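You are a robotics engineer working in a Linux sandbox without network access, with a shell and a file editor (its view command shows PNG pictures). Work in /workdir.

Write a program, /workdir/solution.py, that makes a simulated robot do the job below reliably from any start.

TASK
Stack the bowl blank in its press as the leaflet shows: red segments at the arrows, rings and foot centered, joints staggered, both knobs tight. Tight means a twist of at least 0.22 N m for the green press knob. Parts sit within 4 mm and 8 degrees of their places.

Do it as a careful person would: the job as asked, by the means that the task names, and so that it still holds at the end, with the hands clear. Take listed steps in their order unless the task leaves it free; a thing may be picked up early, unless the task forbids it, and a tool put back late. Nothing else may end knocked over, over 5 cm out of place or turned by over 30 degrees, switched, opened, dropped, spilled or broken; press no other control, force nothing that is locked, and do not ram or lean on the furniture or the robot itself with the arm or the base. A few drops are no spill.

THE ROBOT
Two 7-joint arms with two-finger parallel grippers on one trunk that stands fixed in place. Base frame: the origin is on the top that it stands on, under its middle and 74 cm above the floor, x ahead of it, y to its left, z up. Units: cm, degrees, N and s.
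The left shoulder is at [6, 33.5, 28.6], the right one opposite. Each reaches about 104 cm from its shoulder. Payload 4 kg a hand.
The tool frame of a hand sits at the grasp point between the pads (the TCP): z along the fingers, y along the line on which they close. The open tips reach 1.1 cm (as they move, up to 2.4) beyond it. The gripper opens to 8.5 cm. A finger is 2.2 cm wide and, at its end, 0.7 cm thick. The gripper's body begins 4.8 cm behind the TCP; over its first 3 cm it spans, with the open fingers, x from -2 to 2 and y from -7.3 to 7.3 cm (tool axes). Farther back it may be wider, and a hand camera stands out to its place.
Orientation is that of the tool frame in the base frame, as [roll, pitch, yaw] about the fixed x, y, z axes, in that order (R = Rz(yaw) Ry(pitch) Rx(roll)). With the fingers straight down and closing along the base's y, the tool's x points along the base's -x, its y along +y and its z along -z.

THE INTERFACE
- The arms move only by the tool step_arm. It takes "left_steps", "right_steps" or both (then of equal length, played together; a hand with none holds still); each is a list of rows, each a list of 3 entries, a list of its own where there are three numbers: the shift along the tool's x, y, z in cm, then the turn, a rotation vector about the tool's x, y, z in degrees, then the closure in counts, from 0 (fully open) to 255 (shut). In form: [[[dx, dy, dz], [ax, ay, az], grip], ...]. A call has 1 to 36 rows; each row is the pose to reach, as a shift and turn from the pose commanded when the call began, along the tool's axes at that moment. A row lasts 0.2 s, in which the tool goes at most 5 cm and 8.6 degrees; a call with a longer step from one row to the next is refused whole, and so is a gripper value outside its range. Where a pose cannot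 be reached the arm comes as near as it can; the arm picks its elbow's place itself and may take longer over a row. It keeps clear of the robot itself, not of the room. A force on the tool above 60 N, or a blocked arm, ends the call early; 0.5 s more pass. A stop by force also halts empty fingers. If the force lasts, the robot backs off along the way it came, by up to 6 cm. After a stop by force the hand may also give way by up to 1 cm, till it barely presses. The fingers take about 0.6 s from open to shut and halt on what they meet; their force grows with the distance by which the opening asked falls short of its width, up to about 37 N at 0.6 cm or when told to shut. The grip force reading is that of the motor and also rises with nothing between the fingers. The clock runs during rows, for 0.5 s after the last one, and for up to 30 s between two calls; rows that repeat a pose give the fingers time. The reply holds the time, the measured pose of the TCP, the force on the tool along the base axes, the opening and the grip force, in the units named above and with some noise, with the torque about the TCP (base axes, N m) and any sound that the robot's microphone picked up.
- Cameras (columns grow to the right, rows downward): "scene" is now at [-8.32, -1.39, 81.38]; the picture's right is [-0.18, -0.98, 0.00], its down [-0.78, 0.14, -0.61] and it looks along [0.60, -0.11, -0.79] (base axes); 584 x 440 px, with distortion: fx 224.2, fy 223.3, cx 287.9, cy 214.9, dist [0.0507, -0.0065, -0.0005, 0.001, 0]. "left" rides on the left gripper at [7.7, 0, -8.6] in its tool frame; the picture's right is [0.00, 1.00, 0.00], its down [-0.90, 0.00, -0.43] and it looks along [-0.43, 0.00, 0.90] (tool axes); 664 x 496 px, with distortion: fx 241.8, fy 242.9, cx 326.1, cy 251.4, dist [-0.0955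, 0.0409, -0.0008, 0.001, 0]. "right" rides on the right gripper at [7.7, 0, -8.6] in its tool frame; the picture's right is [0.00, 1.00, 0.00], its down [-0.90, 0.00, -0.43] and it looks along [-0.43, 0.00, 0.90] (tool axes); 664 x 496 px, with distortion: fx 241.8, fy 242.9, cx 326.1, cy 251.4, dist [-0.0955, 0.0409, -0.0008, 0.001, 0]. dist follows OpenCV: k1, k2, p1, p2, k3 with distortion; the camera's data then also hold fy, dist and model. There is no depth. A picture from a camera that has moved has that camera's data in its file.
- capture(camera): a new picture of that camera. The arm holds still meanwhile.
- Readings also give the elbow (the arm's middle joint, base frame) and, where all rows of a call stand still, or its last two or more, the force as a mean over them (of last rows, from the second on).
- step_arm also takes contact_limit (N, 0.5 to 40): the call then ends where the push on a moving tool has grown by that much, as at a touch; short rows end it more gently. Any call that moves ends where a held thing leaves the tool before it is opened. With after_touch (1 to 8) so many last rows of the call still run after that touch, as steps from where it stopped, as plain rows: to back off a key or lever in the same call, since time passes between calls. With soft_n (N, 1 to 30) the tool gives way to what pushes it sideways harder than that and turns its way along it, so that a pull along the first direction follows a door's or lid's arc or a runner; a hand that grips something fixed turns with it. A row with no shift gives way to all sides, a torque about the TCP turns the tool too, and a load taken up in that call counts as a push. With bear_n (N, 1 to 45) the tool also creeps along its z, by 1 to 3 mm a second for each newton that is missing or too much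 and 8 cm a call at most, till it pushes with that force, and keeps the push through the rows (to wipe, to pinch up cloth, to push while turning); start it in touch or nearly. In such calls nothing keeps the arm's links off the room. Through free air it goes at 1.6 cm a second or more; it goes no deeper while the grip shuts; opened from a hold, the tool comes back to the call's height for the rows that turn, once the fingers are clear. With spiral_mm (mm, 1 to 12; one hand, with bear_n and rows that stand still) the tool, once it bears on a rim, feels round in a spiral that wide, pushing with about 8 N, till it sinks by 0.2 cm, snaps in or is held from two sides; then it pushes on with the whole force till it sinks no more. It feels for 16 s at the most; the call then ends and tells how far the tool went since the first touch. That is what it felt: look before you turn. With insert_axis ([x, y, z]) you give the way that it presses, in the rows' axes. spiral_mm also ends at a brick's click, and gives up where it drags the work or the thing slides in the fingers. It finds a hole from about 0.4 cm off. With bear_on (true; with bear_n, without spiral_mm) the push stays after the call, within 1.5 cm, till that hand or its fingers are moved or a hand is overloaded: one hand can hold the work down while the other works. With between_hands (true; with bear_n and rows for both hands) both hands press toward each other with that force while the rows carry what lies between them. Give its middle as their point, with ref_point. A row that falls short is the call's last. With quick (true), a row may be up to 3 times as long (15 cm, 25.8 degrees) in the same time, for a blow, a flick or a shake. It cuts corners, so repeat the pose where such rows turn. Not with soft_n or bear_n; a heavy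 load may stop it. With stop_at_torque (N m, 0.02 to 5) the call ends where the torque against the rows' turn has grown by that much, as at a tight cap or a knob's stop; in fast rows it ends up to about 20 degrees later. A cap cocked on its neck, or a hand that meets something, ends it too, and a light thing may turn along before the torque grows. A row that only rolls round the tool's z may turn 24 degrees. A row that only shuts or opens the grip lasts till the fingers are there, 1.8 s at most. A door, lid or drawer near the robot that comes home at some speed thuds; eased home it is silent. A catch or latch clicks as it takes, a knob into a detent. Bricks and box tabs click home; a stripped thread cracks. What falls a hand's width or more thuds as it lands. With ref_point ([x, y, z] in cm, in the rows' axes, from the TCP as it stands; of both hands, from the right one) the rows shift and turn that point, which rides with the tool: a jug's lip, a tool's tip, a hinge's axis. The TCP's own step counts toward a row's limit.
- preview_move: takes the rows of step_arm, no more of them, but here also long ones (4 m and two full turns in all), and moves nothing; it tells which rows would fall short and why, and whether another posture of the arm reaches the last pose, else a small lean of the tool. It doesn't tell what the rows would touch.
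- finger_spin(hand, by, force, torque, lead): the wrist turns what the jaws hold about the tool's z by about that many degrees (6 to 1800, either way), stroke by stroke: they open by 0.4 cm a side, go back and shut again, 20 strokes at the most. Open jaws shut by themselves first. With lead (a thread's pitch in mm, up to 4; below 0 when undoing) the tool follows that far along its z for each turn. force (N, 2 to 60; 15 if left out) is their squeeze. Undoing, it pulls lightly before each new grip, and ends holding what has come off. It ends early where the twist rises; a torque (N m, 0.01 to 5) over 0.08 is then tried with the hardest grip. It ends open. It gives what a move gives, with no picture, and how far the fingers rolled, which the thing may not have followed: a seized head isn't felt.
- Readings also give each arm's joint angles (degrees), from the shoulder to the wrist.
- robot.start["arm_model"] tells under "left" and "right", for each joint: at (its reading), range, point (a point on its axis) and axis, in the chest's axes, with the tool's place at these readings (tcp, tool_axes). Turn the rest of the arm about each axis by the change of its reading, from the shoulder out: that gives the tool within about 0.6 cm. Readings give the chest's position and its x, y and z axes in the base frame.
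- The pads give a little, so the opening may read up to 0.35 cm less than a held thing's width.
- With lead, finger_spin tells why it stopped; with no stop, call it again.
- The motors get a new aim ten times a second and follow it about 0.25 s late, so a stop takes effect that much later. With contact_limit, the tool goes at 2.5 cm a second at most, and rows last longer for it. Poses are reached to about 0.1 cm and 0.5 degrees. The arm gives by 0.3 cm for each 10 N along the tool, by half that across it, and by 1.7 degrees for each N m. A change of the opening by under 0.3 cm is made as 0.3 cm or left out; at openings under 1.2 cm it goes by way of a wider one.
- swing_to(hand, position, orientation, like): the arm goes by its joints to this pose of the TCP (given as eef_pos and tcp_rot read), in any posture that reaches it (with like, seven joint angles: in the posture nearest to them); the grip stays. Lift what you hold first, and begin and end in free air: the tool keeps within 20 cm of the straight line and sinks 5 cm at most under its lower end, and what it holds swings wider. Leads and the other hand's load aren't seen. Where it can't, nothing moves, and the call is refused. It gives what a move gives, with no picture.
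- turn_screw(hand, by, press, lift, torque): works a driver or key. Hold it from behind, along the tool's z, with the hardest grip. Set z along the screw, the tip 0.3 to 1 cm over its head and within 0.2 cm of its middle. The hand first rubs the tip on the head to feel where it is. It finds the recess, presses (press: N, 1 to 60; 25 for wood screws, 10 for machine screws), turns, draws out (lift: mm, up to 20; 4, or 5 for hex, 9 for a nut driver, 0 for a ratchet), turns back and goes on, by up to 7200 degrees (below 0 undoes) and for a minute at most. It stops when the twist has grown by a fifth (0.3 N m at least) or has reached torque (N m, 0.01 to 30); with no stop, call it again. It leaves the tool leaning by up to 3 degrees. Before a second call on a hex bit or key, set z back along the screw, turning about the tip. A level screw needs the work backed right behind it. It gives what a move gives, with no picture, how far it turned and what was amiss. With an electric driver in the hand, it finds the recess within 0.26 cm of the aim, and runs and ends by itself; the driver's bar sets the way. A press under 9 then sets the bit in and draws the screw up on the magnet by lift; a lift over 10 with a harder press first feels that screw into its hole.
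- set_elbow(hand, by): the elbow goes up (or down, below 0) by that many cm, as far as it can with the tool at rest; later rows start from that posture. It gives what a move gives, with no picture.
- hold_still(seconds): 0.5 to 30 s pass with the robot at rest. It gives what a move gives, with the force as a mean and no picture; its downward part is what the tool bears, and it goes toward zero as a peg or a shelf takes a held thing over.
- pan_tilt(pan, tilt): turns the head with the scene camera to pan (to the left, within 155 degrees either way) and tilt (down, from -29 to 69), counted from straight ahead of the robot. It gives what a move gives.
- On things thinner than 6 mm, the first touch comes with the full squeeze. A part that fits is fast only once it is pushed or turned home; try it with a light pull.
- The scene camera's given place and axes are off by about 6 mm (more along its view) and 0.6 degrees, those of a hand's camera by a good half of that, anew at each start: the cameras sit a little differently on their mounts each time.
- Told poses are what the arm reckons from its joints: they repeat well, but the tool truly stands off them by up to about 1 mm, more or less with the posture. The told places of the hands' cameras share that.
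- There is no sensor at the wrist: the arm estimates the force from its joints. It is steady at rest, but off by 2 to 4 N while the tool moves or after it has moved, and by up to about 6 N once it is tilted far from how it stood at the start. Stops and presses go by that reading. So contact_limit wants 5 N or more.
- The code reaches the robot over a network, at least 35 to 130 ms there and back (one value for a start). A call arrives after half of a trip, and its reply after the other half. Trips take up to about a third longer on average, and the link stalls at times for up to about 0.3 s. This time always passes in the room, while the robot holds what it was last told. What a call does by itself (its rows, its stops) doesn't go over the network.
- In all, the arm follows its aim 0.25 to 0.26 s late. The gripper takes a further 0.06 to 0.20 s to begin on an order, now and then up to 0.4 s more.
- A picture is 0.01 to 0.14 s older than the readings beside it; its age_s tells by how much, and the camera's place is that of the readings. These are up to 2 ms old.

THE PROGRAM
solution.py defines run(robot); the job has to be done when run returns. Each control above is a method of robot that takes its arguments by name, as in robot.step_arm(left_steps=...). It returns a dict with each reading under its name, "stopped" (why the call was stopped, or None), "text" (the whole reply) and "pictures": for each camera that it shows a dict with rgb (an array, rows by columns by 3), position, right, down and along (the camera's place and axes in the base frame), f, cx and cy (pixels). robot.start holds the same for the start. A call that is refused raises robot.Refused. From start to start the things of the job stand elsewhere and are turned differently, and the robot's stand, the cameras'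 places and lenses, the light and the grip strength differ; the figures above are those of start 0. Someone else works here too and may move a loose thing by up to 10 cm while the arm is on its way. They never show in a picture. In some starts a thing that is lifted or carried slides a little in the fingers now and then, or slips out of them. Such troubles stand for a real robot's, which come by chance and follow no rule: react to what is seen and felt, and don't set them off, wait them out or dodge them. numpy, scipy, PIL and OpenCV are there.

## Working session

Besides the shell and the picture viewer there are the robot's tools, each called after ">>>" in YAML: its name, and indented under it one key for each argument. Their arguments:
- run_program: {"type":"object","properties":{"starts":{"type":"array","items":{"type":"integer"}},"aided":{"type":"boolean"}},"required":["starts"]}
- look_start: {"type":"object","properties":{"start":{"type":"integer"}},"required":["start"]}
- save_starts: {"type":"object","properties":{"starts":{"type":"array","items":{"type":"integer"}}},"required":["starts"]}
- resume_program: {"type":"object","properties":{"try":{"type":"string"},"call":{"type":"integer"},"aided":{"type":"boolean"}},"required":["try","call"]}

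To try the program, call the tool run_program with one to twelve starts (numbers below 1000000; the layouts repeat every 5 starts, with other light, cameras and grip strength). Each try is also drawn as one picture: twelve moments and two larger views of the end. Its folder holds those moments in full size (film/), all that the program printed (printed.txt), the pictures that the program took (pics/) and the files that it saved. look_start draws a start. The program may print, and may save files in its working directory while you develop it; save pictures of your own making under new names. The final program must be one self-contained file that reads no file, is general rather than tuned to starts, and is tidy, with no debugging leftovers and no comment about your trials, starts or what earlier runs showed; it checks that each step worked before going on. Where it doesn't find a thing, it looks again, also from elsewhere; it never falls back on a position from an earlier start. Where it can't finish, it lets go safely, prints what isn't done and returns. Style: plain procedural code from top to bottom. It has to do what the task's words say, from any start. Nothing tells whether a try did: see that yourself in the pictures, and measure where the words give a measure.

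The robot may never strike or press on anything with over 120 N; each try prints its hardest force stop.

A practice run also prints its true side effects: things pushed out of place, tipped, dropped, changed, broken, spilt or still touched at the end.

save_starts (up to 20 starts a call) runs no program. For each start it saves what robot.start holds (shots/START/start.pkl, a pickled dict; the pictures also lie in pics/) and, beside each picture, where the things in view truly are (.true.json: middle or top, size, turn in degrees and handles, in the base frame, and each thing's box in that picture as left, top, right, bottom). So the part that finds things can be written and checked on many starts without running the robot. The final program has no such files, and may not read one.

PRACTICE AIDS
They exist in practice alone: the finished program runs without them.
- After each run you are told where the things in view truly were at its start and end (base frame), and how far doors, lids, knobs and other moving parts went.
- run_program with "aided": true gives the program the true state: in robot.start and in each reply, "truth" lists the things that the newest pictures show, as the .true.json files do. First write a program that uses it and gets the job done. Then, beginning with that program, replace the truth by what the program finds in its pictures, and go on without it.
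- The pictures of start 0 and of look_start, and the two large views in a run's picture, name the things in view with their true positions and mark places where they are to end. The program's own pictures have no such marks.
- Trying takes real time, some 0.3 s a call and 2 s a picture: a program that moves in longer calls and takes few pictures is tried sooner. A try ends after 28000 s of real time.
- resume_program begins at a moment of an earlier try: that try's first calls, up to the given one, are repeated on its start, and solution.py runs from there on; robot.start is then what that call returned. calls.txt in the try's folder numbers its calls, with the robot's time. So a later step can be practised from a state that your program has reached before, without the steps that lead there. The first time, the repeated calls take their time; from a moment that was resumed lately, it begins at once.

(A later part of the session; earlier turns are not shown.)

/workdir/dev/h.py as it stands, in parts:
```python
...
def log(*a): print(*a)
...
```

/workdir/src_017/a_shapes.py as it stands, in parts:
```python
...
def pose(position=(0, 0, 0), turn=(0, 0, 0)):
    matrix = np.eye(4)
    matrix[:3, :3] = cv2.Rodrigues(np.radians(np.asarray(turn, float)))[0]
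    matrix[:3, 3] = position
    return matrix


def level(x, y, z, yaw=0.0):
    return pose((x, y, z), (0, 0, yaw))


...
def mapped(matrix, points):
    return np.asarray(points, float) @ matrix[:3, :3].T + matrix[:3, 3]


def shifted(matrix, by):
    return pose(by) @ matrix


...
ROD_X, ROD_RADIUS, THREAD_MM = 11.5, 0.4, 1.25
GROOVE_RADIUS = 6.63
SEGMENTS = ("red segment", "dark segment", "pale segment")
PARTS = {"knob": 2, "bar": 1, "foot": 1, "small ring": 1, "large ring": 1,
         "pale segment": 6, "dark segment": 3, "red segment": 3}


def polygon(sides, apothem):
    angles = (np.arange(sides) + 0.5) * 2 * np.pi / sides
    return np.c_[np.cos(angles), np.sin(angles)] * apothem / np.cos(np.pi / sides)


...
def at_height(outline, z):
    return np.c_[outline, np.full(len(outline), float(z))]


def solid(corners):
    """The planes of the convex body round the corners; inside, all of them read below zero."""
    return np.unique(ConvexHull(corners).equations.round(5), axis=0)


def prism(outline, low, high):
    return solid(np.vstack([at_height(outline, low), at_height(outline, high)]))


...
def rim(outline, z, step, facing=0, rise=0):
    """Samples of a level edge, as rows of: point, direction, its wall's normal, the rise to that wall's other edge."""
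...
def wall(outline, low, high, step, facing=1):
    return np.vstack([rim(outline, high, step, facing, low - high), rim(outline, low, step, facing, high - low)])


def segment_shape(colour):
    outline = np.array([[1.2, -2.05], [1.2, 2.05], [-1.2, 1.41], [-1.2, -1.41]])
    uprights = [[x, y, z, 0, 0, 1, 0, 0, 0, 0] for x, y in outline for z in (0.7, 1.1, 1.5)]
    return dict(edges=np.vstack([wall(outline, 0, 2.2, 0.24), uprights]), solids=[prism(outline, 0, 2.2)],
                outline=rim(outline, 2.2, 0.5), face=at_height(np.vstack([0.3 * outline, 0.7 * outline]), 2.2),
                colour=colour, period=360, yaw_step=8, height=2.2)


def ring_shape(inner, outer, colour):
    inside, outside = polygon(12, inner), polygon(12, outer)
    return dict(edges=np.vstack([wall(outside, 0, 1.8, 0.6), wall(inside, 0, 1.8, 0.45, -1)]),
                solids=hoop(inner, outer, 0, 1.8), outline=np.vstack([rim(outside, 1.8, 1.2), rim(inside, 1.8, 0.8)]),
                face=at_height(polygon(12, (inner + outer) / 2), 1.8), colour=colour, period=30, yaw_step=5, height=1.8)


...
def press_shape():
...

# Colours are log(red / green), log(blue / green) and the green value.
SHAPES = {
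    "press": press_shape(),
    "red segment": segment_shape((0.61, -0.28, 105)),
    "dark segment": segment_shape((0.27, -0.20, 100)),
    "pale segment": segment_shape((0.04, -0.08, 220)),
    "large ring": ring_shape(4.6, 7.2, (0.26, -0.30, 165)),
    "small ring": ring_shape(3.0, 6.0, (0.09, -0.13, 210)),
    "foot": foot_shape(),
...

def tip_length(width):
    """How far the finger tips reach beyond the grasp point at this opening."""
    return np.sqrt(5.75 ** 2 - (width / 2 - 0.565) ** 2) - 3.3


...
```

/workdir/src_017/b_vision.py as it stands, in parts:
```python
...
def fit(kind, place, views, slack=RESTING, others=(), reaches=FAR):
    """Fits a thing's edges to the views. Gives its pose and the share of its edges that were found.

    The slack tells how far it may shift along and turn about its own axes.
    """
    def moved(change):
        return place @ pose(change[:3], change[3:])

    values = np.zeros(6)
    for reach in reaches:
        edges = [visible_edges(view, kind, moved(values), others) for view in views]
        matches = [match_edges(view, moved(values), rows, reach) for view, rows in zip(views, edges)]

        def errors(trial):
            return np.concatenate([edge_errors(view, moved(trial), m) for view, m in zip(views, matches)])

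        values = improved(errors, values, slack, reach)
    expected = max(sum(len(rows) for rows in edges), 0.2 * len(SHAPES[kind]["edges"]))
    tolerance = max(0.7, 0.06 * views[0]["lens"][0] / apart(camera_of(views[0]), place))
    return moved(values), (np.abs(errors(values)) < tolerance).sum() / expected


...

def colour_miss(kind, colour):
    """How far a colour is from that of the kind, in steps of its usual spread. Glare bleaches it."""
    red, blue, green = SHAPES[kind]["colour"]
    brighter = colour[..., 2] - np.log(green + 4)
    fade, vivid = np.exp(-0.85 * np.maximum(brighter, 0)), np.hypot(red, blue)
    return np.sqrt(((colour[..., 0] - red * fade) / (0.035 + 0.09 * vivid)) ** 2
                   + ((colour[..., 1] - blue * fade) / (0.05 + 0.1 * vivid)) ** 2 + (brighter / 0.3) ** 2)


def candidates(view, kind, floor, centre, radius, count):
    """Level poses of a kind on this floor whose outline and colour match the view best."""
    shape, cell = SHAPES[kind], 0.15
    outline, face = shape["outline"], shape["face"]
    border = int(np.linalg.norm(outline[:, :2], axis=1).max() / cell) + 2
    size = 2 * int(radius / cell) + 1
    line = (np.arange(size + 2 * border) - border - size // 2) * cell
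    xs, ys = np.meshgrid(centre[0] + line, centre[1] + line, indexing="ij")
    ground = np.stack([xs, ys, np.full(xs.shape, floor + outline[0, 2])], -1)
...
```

```bash
cd /workdir; python3 - <<'E'
p='src/a_shapes.py'; s=open(p).read()
a=s.index('GROOVE_RADIUS = 6.63'); b=s.index('def polygon(')
s=s[:a]+'''GROOVE_RADIUS = 6.6
PARTS = {"knob": 2, "bar": 1, "foot": 1, "small ring": 1, "large ring": 1, "segment": 12}
SEGMENT = np.array([[1.2, -2.05], [1.2, 2.05], [-1.2, 1.41], [-1.2, -1.41]])
# Colours are log(red / green), log(blue / green) and the green value.
WOODS = [(0.61, -0.28, 105), (0.27, -0.20, 100), (0.04, -0.08, 220)]


'''+s[b:]
a=s.index('def segment_shape('); b=s.index('def ring_shape(')
s=s[:a]+'''def segment_shape():
    uprights = [[x, y, z, 0, 0, 1, 0, 0, 0, 0] for x, y in SEGMENT for z in (0.7, 1.1, 1.5)]
    return dict(edges=np.vstack([wall(SEGMENT, 0, 2.2, 0.24), uprights]), solids=[prism(SEGMENT, 0, 2.2)],
                outline=rim(SEGMENT, 2.2, 0.5), face=at_height(np.vstack([0.3 * SEGMENT, 0.7 * SEGMENT]), 2.2),
                colours=WOODS, period=360, yaw_step=8, height=2.2)


def fallen_segment_shape(turn, top):
    """A segment that lies on a side. Its rest is its own frame in that of the fallen shape; top names its upper side."""
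    rest = pose(turn=(-90, 0, 0)) @ level(0, 0, 0, turn) @ pose((0, 0, -1.1))
    corners = mapped(rest, np.vstack([at_height(SEGMENT, z) for z in (0, 2.2)]))
    rest, corners = shifted(rest, (0, 0, -corners[:, 2].min())), corners - (0, 0, corners[:, 2].min())
    edges = segment_shape()["edges"]
    edges = np.c_[mapped(rest, edges[:, :3]), edges[:, 3:6] @ rest[:3, :3].T, np.zeros((len(edges), 4))]
    (left, _, _), (right, _, _) = ends = corners[[top, top - 1 if top else 3]]
    outline, height = np.array([(left, -1.1), (right, -1.1), (right, 1.1), (left, 1.1)]), ends[:, 2].mean()
    face = outline.mean(0) + np.vstack([share * (outline - outline.mean(0)) for share in (0.3, 0.6)])
    return dict(edges=edges, solids=[solid(corners)], outline=rim(outline, height, 0.5), face=at_height(face, height),
                colours=WOODS, period=360, yaw_step=10, height=height, rest=rest, kind="segment")


'''+s[b:]
s=s.replace('colour=colour,','colours=[colour],')
import re
s=re.sub(r'colour=(\([^)]*\))',r'colours=[\1]',s)
a=s.index('# Colours are log(red / green), log(blue / green) and the green value.\nSHAPES'); b=s.index('    "large ring": ring_shape')
s=s[:a]+'''SHAPES = {
    "press": press_shape(),
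    "segment": segment_shape(),
    "segment on its wide side": fallen_segment_shape(90, 3),
    "segment on its narrow side": fallen_segment_shape(-90, 1),
    "segment on its end": fallen_segment_shape(15, 0),
'''+s[b:]
s=s.replace('''def tip_length(width):''','''def kind_of(shape):
    return SHAPES[shape].get("kind", shape)


def tip_length(width):''')
open(p,'w').write(s)

p='src/b_vision.py'; s=open(p).read()
a=s.index('def colour_miss('); b=s.index('def candidates(')
s=s[:a]+'''def colour_miss(kind, colour):
    """How far a colour is from the nearest one of the kind, in steps of its usual spread. Glare bleaches it."""
    misses = []
    for red, blue, green in SHAPES[kind]["colours"]:
        brighter = colour[..., 2] - np.log(green + 4)
        fade, vivid = np.exp(-0.85 * np.maximum(brighter, 0)), np.hypot(red, blue)
        misses.append(((colour[..., 0] - red * fade) / (0.035 + 0.09 * vivid)) ** 2
                      + ((colour[..., 1] - blue * fade) / (0.05 + 0.1 * vivid)) ** 2 + (brighter / 0.3) ** 2)
    return np.sqrt(np.min(misses, 0))


'''+s[b:]
s=s.replace('0.2 * len(SHAPES[kind]["edges"])','0.15 * len(SHAPES[kind]["edges"])')
open(p,'w').write(s)
E
cd dev; python3 - <<'E'
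from h import *
for k in SHAPES:
    if 'on its' in k:
        S=SHAPES[k]; C=mapped(S['rest'],np.vstack([at_height(SEGMENT,z) for z in (0,2.2)]))
        print(k,S['height'],C[:4,[0,2]].round(2).tolist(),S['outline'][:,0].min(),S['outline'][:,0].max(),C[:,1].min(),C[:,1].max())
E
```

```text
segment on its wide side 2.4000000000000004 [[2.05, 0.0], [-2.05, 0.0], [-1.41, 2.4], [1.41, 2.4]] -1.41 1.41 -1.1 1.1
segment on its narrow side 2.4 [[-2.05, 2.4], [2.05, 2.4], [1.41, 0.0], [-1.41, 0.0]] -2.05 2.05 -1.1 1.1
segment on its end 3.961782477495703 [[1.69, 3.96], [0.63, 0.0], [-1.52, 1.24], [-0.79, 3.96]] -0.7941761379523278 1.6896900340070495 -1.1 1.1
```

```bash
cd /workdir && wc -l src/*.py && cat src/a_shapes.py
```

```text
  241 src/a_shapes.py
  239 src/b_vision.py
  294 src/c_motion.py
  189 src/d_find.py
  495 src/e_task.py
   15 src/z_debug.py
 1473 total
"""Stacks the segmented bowl blank in its press and clamps it.

Lengths are in cm and angles in degrees. A pose is a 4 x 4 matrix. Every thing is found by
matching its edges in the pictures of the hand cameras.
"""
import functools
import itertools

import cv2
import numpy as np
from scipy.optimize import linear_sum_assignment
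from scipy.spatial import ConvexHull
from scipy.spatial.transform import Rotation


# ---------------------------------------------------------------- geometry

def pose(position=(0, 0, 0), turn=(0, 0, 0)):
    matrix = np.eye(4)
    matrix[:3, :3] = cv2.Rodrigues(np.radians(np.asarray(turn, float)))[0]
    matrix[:3, 3] = position
    return matrix


def level(x, y, z, yaw=0.0):
    return pose((x, y, z), (0, 0, yaw))


def inverse(matrix):
    return np.linalg.inv(matrix)


def mapped(matrix, points):
    return np.asarray(points, float) @ matrix[:3, :3].T + matrix[:3, 3]


def shifted(matrix, by):
    return pose(by) @ matrix


def nudged(matrix, change):
    """The pose shifted by change[:3] and turned about its own origin by change[3:], in base axes."""
    result = pose(turn=change[3:]) @ matrix
    result[:3, 3] = matrix[:3, 3] + change[:3]
    return result


def raised(matrix, z):
    return shifted(matrix, (0, 0, z - matrix[2, 3]))


def turn_of(matrix):
    return Rotation.from_matrix(matrix[:3, :3]).as_rotvec(degrees=True)


def difference(matrix, other):
    """The change that nudges the other pose into this one."""
    return np.r_[matrix[:3, 3] - other[:3, 3], turn_of(matrix @ inverse(other))]


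def yaw_of(matrix):
    return np.degrees(np.arctan2(matrix[1, 0], matrix[0, 0]))


def lean_of(matrix):
    return np.degrees(np.arccos(np.clip(matrix[2, 2], -1, 1)))


def wrapped(angle, period=360.0):
    return (angle + period / 2) % period - period / 2


def apart(first, second):
    return np.linalg.norm(first[:3, 3] - second[:3, 3])


# ---------------------------------------------------------------- the things

MAT_TOP, BOARD_TOP, FENCE_TOP, ROD_TOP = 0.9, 2.1, 2.7, 14.1
ROD_X, ROD_RADIUS, THREAD_MM = 11.5, 0.4, 1.25
GROOVE_RADIUS = 6.6
PARTS = {"knob": 2, "bar": 1, "foot": 1, "small ring": 1, "large ring": 1, "segment": 12}
SEGMENT = np.array([[1.2, -2.05], [1.2, 2.05], [-1.2, 1.41], [-1.2, -1.41]])
# Colours are log(red / green), log(blue / green) and the green value.
WOODS = [(0.61, -0.28, 105), (0.27, -0.20, 100), (0.04, -0.08, 220)]


def polygon(sides, apothem):
    angles = (np.arange(sides) + 0.5) * 2 * np.pi / sides
    return np.c_[np.cos(angles), np.sin(angles)] * apothem / np.cos(np.pi / sides)


def rectangle(half_x, half_y):
    return polygon(4, 1) * (half_x, half_y)


def at_height(outline, z):
    return np.c_[outline, np.full(len(outline), float(z))]


def solid(corners):
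    """The planes of the convex body round the corners; inside, all of them read below zero."""
    return np.unique(ConvexHull(corners).equations.round(5), axis=0)


def prism(outline, low, high):
    return solid(np.vstack([at_height(outline, low), at_height(outline, high)]))


def hoop(inner, outer, low, high):
    inside, outside = polygon(12, inner), polygon(12, outer)
    return [prism(np.array([inside[i - 1], inside[i], outside[i], outside[i - 1]]), low, high) for i in range(12)]


def rim(outline, z, step, facing=0, rise=0):
    """Samples of a level edge, as rows of: point, direction, its wall's normal, the rise to that wall's other edge."""
    rows = []
    for start, end in zip(outline, np.roll(outline, -1, 0)):
        length = np.linalg.norm(end - start)
        dx, dy = (end - start) / length
        count = max(1, round(length / step) - 1)
        for share in (np.arange(count) + 1) / (count + 1):
            rows.append([*(start + share * (end - start)), z, dx, dy, 0, facing * dy, -facing * dx, 0, rise])
    return np.array(rows)


def wall(outline, low, high, step, facing=1):
    return np.vstack([rim(outline, high, step, facing, low - high), rim(outline, low, step, facing, high - low)])


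def segment_shape():
    uprights = [[x, y, z, 0, 0, 1, 0, 0, 0, 0] for x, y in SEGMENT for z in (0.7, 1.1, 1.5)]
    return dict(edges=np.vstack([wall(SEGMENT, 0, 2.2, 0.24), uprights]), solids=[prism(SEGMENT, 0, 2.2)],
                outline=rim(SEGMENT, 2.2, 0.5), face=at_height(np.vstack([0.3 * SEGMENT, 0.7 * SEGMENT]), 2.2),
                colours=WOODS, period=360, yaw_step=8, height=2.2)


def fallen_segment_shape(turn, top):
    """A segment that lies on a side. Its rest is its own frame in that of the fallen shape; top names its upper side."""
    rest = pose(turn=(-90, 0, 0)) @ level(0, 0, 0, turn) @ pose((0, 0, -1.1))
    corners = mapped(rest, np.vstack([at_height(SEGMENT, z) for z in (0, 2.2)]))
    rest, corners = shifted(rest, (0, 0, -corners[:, 2].min())), corners - (0, 0, corners[:, 2].min())
    edges = segment_shape()["edges"]
    edges = np.c_[mapped(rest, edges[:, :3]), edges[:, 3:6] @ rest[:3, :3].T, np.zeros((len(edges), 4))]
    (left, _, _), (right, _, _) = ends = corners[[top, top - 1 if top else 3]]
    outline, height = np.array([(left, -1.1), (right, -1.1), (right, 1.1), (left, 1.1)]), ends[:, 2].mean()
    face = outline.mean(0) + np.vstack([share * (outline - outline.mean(0)) for share in (0.3, 0.6)])
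    return dict(edges=edges, solids=[solid(corners)], outline=rim(outline, height, 0.5), face=at_height(face, height),
                colours=WOODS, period=360, yaw_step=10, height=height, rest=rest, kind="segment")


def ring_shape(inner, outer, colour):
    inside, outside = polygon(12, inner), polygon(12, outer)
    return dict(edges=np.vstack([wall(outside, 0, 1.8, 0.6), wall(inside, 0, 1.8, 0.45, -1)]),
                solids=hoop(inner, outer, 0, 1.8), outline=np.vstack([rim(outside, 1.8, 1.2), rim(inside, 1.8, 0.8)]),
                face=at_height(polygon(12, (inner + outer) / 2), 1.8), colours=[colour], period=30, yaw_step=5, height=1.8)


def foot_shape():
    disc, tenon = polygon(64, 4.4), polygon(40, 2.2)
    return dict(edges=np.vstack([wall(disc, 0, 1.2, 1), rim(tenon, 2.8, 1)]),
                solids=[prism(polygon(16, 4.3), 0, 1.2), prism(polygon(16, 2.15), 1.2, 2.8)],
                outline=rim(disc, 1.2, 1), face=at_height(np.vstack([polygon(8, 3.6), polygon(4, 1)]), 1.2),
                colours=[(0.30, -0.20, 75)], period=1, yaw_step=1, height=2.8)


def bar_shape():
    outline, hole = rectangle(13.3, 1.8), polygon(12, 0.48)
    holes = [rim(hole + (x, 0), 2.2, 1) for x in (-ROD_X, ROD_X)]
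    ends = [row for row in wall(outline, 0, 2.2, 0.3) if abs(row[4]) > 0.5]
    sides = [row for row in wall(outline, 0, 2.2, 0.8) if abs(row[4]) < 0.5]
    return dict(edges=np.vstack([ends, sides, *holes]), solids=[prism(outline, 0, 2.2)],
                outline=np.vstack([rim(outline, 2.2, 2), [row for row in ends if row[2] > 0]]),
                face=at_height(np.c_[np.linspace(-10, 10, 9), np.zeros(9)], 2.2),
                colours=[(0.09, -0.15, 205)], period=180, yaw_step=1.5, height=2.2)


def knob_shape():
    angles = np.arange(48) * np.pi / 24
    head = np.c_[np.cos(angles), np.sin(angles)] * (1.92 + 0.15 * np.cos(6 * angles))[:, None]
    cap, hub = rim(polygon(20, 0.84), 3.1, 1), rim(polygon(16, 0.8), 0, 1, 1, 1.9)
    return dict(edges=np.vstack([wall(head, 1.92, 3.0, 1), cap, hub]),
                solids=[prism(polygon(12, 1.75), 1.92, 3.0), prism(polygon(12, 0.77), 0, 1.92)],
                outline=rim(head, 3.0, 1), face=at_height(polygon(8, 1.3), 3.0),
                colours=[(-0.60, -0.40, 135)], period=60, yaw_step=10, height=3.0)


def press_shape():
    board, outer, inner, disc = rectangle(13.5, 10), polygon(12, 9.23), polygon(12, 7.9), polygon(12, 5.35)
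    rods = [prism(polygon(8, ROD_RADIUS) + (x, 0), BOARD_TOP, ROD_TOP) for x in (-ROD_X, ROD_X)]
    edges = [rim(board, BOARD_TOP, 1.2), wall(outer, BOARD_TOP, FENCE_TOP, 0.7),
             wall(inner, BOARD_TOP, FENCE_TOP, 0.7, -1), wall(disc, BOARD_TOP, FENCE_TOP, 0.6)]
    shafts = [(x, 0, z) for x in (-ROD_X, ROD_X) for z in np.arange(ROD_TOP, BOARD_TOP, -0.5)]
    return dict(edges=np.vstack(edges), spikes=np.vstack([at_height(polygon(4, 0.3), 0) + point for point in shafts]),
                solids=[prism(board, 0, BOARD_TOP), prism(disc, BOARD_TOP, FENCE_TOP), *rods,
                        *hoop(7.9, 9.23, BOARD_TOP, FENCE_TOP)],
                outline=np.vstack([rim(o, FENCE_TOP, 3) for o in (outer, inner, disc, board)]),
                face=at_height(np.vstack([polygon(12, 8.3), polygon(6, 1.5)]), FENCE_TOP),
                colours=[(0.20, -0.35, 155)], period=180, yaw_step=3, height=FENCE_TOP)


SHAPES = {
    "press": press_shape(),
    "segment": segment_shape(),
    "segment on its wide side": fallen_segment_shape(90, 3),
    "segment on its narrow side": fallen_segment_shape(-90, 1),
    "segment on its end": fallen_segment_shape(15, 0),
    "large ring": ring_shape(4.6, 7.2, (0.26, -0.30, 165)),
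    "small ring": ring_shape(3.0, 6.0, (0.09, -0.13, 210)),
    "foot": foot_shape(),
    "bar": bar_shape(),
    "knob": knob_shape(),
}


def kind_of(shape):
    return SHAPES[shape].get("kind", shape)


def tip_length(width):
    """How far the finger tips reach beyond the grasp point at this opening."""
    return np.sqrt(5.75 ** 2 - (width / 2 - 0.565) ** 2) - 3.3


def hand_corners(width):
    """The hand as convex bodies in the tool frame, the two pads first."""
    half, tip = width / 2, tip_length(width)
    pad = [(half, tip), (half + 0.7, tip), (half + 0.9, tip - 3.75), (half, tip - 3.75)]
    finger = [(half, tip - 3.6), (half + 1.5, tip - 3.6), (half + 3.1, tip - 4.9), (half + 3.1, tip - 5.6), (half, tip - 5.6)]
    links = [(half, tip - 5.0), (half + 3.1, tip - 5.0), (6.4 + 0.15 * (width - 2.4), -6.9), (4.0, -10), (0.5, -10), (0.5, -8)]
    bodies = [[(x, side * y, z) for x in (-depth, depth) for y, z in outline]
              for outline, depth in ((pad, 1.1), (finger, 1.4), (links, 1.95)) for side in (-1, 1)]
    bodies.append([(x, y, z) for x, y in rectangle(2, 4) for z in (-5.6, -10)])
    bodies.append([(x, y, z) for x, y in polygon(12, 4.2) for z in (-8.5, -31)])
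    bodies.append([(x, y, z) for x in (3, 10) for y in (-2.3, 2.3) for z in (-8.5, -14)])
    return [np.array(body, float) for body in bodies]


@functools.lru_cache(maxsize=None)
def hand_solids(width):
    return [solid(corners) for corners in hand_corners(width)]
```

```bash
cd /workdir && cat src/b_vision.py
```

```text
# ---------------------------------------------------------------- seeing

# What the program knows as it goes; run() fills it.
state = {}


def make_view(hand, picture, width):
    told = pose(picture["position"])
    told[:3, :3] = Rotation.from_matrix(np.array([picture[axis] for axis in ("right", "down", "along")]).T).as_matrix()
    return dict(hand=hand, told=told, image=np.asarray(picture["rgb"], np.float32), width=round(width, 1),
                lens=(picture["f"], picture.get("fy", picture["f"]), picture["cx"], picture["cy"]),
                dist=picture.get("dist", np.zeros(5)), tool=told @ inverse(state["camera on tool"].get(hand, np.eye(4))))


def camera_of(view):
    return view["told"] @ state["mount"][view["hand"]]


def project(view, points, camera=None):
    """Pixels of points in the base frame; points outside the field of view land far off the picture."""
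    camera = camera_of(view) if camera is None else camera
    local = (points - camera[:3, 3]) @ camera[:3, :3]
    depth = np.maximum(local[..., 2], 1e-3)
    x, y = np.clip(local[..., 0] / depth, -3, 3), np.clip(local[..., 1] / depth, -3, 3)
    k1, k2, p1, p2, k3 = view["dist"]
    r2 = x * x + y * y
    radial = 1 + np.minimum(r2, 4) * (k1 + np.minimum(r2, 4) * (k2 + np.minimum(r2, 4) * k3))
    fx, fy, cx, cy = view["lens"]
    return np.stack([fx * (x * radial + 2 * p1 * x * y + p2 * (r2 + 2 * x * x)) + cx,
                     fy * (y * radial + 2 * p2 * x * y + p1 * (r2 + 2 * y * y)) + cy], -1)


def sample(image, pixels):
    pixels = np.asarray(pixels, np.float32)
    return cv2.remap(image, pixels[..., 0], pixels[..., 1], cv2.INTER_CUBIC, borderMode=cv2.BORDER_REPLICATE)


def shadowed(points, eye, place, solids, grow):
    """Which points the solids at this place hide from the eye."""
    to_local = inverse(place)
    points, eye = mapped(to_local, points), mapped(to_local, eye)
    result = np.zeros(len(points), bool)
    for planes in solids:
        start = points @ planes[:, :3].T + planes[:, 3] - grow
        rate = eye @ planes[:, :3].T + planes[:, 3] - grow - start
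        cross = -start / np.where(np.abs(rate) < 1e-9, 1e-9, rate)
        result |= np.where(rate < 0, cross, 0).max(1).clip(0) < np.where(rate >= 0, cross, 1).min(1).clip(None, 1)
    return result


def in_sight(view, points, others=()):
    """Which points are in the picture and hidden neither by the hand nor by the other things."""
    pixels = project(view, points)
    height, width = view["image"].shape[:2]
    seen = (pixels > 5).all(1) & (pixels < (width - 6, height - 6)).all(1)
    eye = camera_of(view)[:3, 3]
    blockers = [(view["tool"], hand_solids(view["width"])[:-1], 0.15)]
    blockers += [(place, SHAPES[kind]["solids"], 0.08) for kind, place in others]
    for place, solids, grow in blockers:
        seen[seen] = ~shadowed(points[seen], eye, place, solids, grow)
    return seen


def visible_edges(view, kind, place, others=()):
    """The edge samples of a thing that the view should show. A wall seen very flat shows only its far edge."""
    edges, eye = SHAPES[kind]["edges"], camera_of(view)[:3, 3]
    sight = mapped(inverse(place), eye) - edges[:, :3]
    distance = np.linalg.norm(sight, axis=1)
    facing = (sight * edges[:, 6:9]).sum(1) / distance
    wall_pixels = facing * np.abs(edges[:, 9] * sight[:, 2]) / distance ** 2 * view["lens"][0]
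    shown = np.where(edges[:, 9] * sight[:, 2] > 0, facing > 0, (wall_pixels <= 0) | (wall_pixels > 2))
    edges = edges[shown & (np.abs((sight * edges[:, 3:6]).sum(1)) < 0.93 * distance)]
    points = mapped(place, edges[:, :3])
    return edges[in_sight(view, points, others) & ~shadowed(points, eye, place, SHAPES[kind]["solids"], -0.02)]


def match_edges(view, place, edges, reach):
    """For edge samples: the model point, the nearby edge pixel across it, and the edge's normal."""
    if not len(edges):
        return np.zeros((0, 3)), np.zeros((0, 2)), np.zeros((0, 2))
    pixels = project(view, mapped(place, edges[:, :3]))
    along = project(view, mapped(place, edges[:, :3] + 0.01 * edges[:, 3:6])) - pixels
    along /= np.linalg.norm(along, axis=1)[:, None] + 1e-12
    across = along[:, ::-1] * (1, -1)
    steps = np.arange(-reach - 1, reach + 1.01, 0.25)
    profile = sum(sample(view["image"], (pixels + side * along)[:, None] + steps[:, None] * across[:, None])
                  for side in (-1, 0, 1)) / 3
    slope, steps = np.linalg.norm(profile[:, 4:] - profile[:, :-4], axis=2), steps[3:-3]
    before, here, after = slope[:, :-2], slope[:, 1:-1], slope[:, 2:]
    worth = np.where((here >= before) & (here > after), np.sqrt(here) * np.exp(-1.4 * (steps / reach) ** 2), 0)
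    rows, best = np.arange(len(edges)), worth.argmax(1)
    before, here, after = before[rows, best], here[rows, best], after[rows, best]
    offset = steps[best] + 0.125 * (before - after) / np.minimum(before - 2 * here + after, -1e-6)
    found = (worth.max(1) > 0) & (here > 5)
    return edges[found, :3], (pixels + offset[:, None] * across)[found], across[found]


def edge_errors(view, place, matches, camera=None):
    points, pixels, across = matches
    return ((project(view, mapped(place, points), camera) - pixels) * across).sum(1)


def improved(errors, values, slack, reach):
    """A few robust Gauss-Newton steps; the values are drawn toward zero as their slack tells."""
    for _ in range(3):
        now = errors(values)
        slopes = np.array([errors(values + 1e-3 * step) - now for step in np.eye(len(values))]).T / 1e-3
        weighted = slopes.T / (1 + (now / max(0.3, reach / 4)) ** 2)
        values = values - np.linalg.solve(weighted @ slopes + np.diag(slack ** -2.0), weighted @ now + values / slack ** 2)
    return values


RESTING = np.array([2, 2, 0.1, 0.3, 0.3, 20])
NEAR, FAR = (3, 2, 1.5), (6, 4, 3, 2, 1.5)


def fit(kind, place, views, slack=RESTING, others=(), reaches=FAR):
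    """Fits a thing's edges to the views. Gives its pose and the share of its edges that were found.

    The slack tells how far it may shift along and turn about its own axes.
    """
    def moved(change):
        return place @ pose(change[:3], change[3:])

    values = np.zeros(6)
    for reach in reaches:
        edges = [visible_edges(view, kind, moved(values), others) for view in views]
        matches = [match_edges(view, moved(values), rows, reach) for view, rows in zip(views, edges)]

        def errors(trial):
            return np.concatenate([edge_errors(view, moved(trial), m) for view, m in zip(views, matches)])

        values = improved(errors, values, slack, reach)
    expected = max(sum(len(rows) for rows in edges), 0.15 * len(SHAPES[kind]["edges"]))
    tolerance = max(0.7, 0.06 * views[0]["lens"][0] / apart(camera_of(views[0]), place))
    return moved(values), (np.abs(errors(values)) < tolerance).sum() / expected


def support(kind, place, views, others=(), reach=3):
    """A quick score of a pose: how near the edges in the views lie to those of the thing."""
    total, count = 0, 0
    for view in views:
        edges = visible_edges(view, kind, place, others)
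        errors = edge_errors(view, place, match_edges(view, place, edges, reach))
        total, count = total + np.exp(-(errors / (0.6 * reach)) ** 2).sum(), count + len(edges)
    return total / max(count, 0.15 * len(SHAPES[kind]["edges"]))


def best_fit(kind, guesses, views, slack, others=(), count=6):
    """Fits the most promising of many guesses and gives the best."""
    ranked = sorted(guesses, key=lambda guess: -support(kind, guess, views, others))
    return max((fit(kind, guess, views, slack, others, (4,) + NEAR) for guess in ranked[:count]), key=lambda f: f[1])


def calibrate(views, press):
    """Finds how the camera of these views sits on its mount, together with the pose of the press."""
    hand = views[0]["hand"]
    slack = np.array([0.5] * 6 + [2, 2, 0.03, 0.03, 0.03, 5] + [0.03] * 6 * len(views))
    values = np.zeros(len(slack))
    for reach in (10, 8, 6, 5, 4, 3, 2, 1.5, 1.5):
        now = nudged(press, values[6:12])
        matches = [match_edges(view, now, visible_edges(view, "press", now), reach) for view in views]

        def errors(trial):
            mount, place = pose(trial[:3], trial[3:6]), nudged(press, trial[6:12])
            return np.concatenate([edge_errors(view, place, m, nudged(view["told"] @ mount, wobble))
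                                   for view, m, wobble in zip(views, matches, trial[12:].reshape(-1, 6))])

        values = improved(errors, values, slack, reach)
        state["mount"][hand] = pose(values[:3], values[3:6])
    return nudged(press, values[6:12]), (np.abs(errors(values)) < 0.7).mean()


def shade(rgb):
    logs = np.log(np.maximum(rgb, 0) + 4)
    return np.stack([logs[..., 0] - logs[..., 1], logs[..., 2] - logs[..., 1], logs[..., 1]], -1)


def colour_at(view, points, others=()):
    points = points[in_sight(view, points, others)]
    if not len(points):
        return np.full(3, np.nan)
    return np.median(shade(sample(cv2.blur(view["image"], (3, 3)), project(view, points)[None])[0]), 0) - state["tint"][view["hand"]]


def colour_miss(kind, colour):
    """How far a colour is from the nearest one of the kind, in steps of its usual spread. Glare bleaches it."""
    misses = []
    for red, blue, green in SHAPES[kind]["colours"]:
        brighter = colour[..., 2] - np.log(green + 4)
        fade, vivid = np.exp(-0.85 * np.maximum(brighter, 0)), np.hypot(red, blue)
        misses.append(((colour[..., 0] - red * fade) / (0.035 + 0.09 * vivid)) ** 2
                      + ((colour[..., 1] - blue * fade) / (0.05 + 0.1 * vivid)) ** 2 + (brighter / 0.3) ** 2)
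    return np.sqrt(np.min(misses, 0))


def candidates(view, kind, floor, centre, radius, count):
    """Level poses of a kind on this floor whose outline and colour match the view best."""
    shape, cell = SHAPES[kind], 0.15
    outline, face = shape["outline"], shape["face"]
    border = int(np.linalg.norm(outline[:, :2], axis=1).max() / cell) + 2
    size = 2 * int(radius / cell) + 1
    line = (np.arange(size + 2 * border) - border - size // 2) * cell
    xs, ys = np.meshgrid(centre[0] + line, centre[1] + line, indexing="ij")
    ground = np.stack([xs, ys, np.full(xs.shape, floor + outline[0, 2])], -1)
    plan = cv2.GaussianBlur(sample(view["image"], project(view, ground)), (0, 0), 0.8)
    coarse = ground[::4, ::4]
    seen = in_sight(view, coarse.reshape(-1, 3)).reshape(coarse.shape[:2])
    seen = cv2.erode(seen.repeat(4, 0).repeat(4, 1).astype(np.uint8), np.ones((7, 7)))[:len(xs), :len(xs)] > 0
    d_x, d_y = np.gradient(plan, axis=(0, 1))
    edge_maps = []
    for angle in np.arange(12) * np.pi / 12:
        across = np.linalg.norm(np.sin(angle) * d_x - np.cos(angle) * d_y, axis=2)
        along = np.linalg.norm(np.cos(angle) * d_x + np.sin(angle) * d_y, axis=2)
        strength = np.maximum(across - along, 0)
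        edge_maps.append(np.where(seen, strength / (strength + 6), 0.25).astype(np.float32))
    miss = colour_miss(kind, shade(plan) - state["tint"][view["hand"]])
    colour_map = np.where(seen, 1 / (1 + (miss / 3.5) ** 4), 0.3).astype(np.float32)

    def window(image, point):
        i, j = np.round(point[:2] / cell).astype(int) + border
        return image[i:i + size, j:j + size]

    best, best_yaw = np.zeros((size, size), np.float32), np.zeros((size, size))
    for yaw in np.arange(0, shape["period"], shape["yaw_step"]):
        turn = level(0, 0, 0, yaw)
        bins = np.round((np.degrees(np.arctan2(outline[:, 4], outline[:, 3])) + yaw) / 15).astype(int) % 12
        score = sum(window(edge_maps[b], point) for b, point in zip(bins, mapped(turn, outline[:, :3]))) / len(outline)
        score *= sum(window(colour_map, point) for point in mapped(turn, face)) / len(face)
        best_yaw[score > best] = yaw
        best = np.maximum(best, score)
    found = []
    while len(found) < count and best.max() > 0.2:
        i, j = np.unravel_index(best.argmax(), best.shape)
        found.append(level(xs[i + border, j + border], ys[i + border, j + border], floor, best_yaw[i, j]))
        cv2.circle(best, (int(j), int(i)), int(1.5 / cell), 0, -1)
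    return found
```

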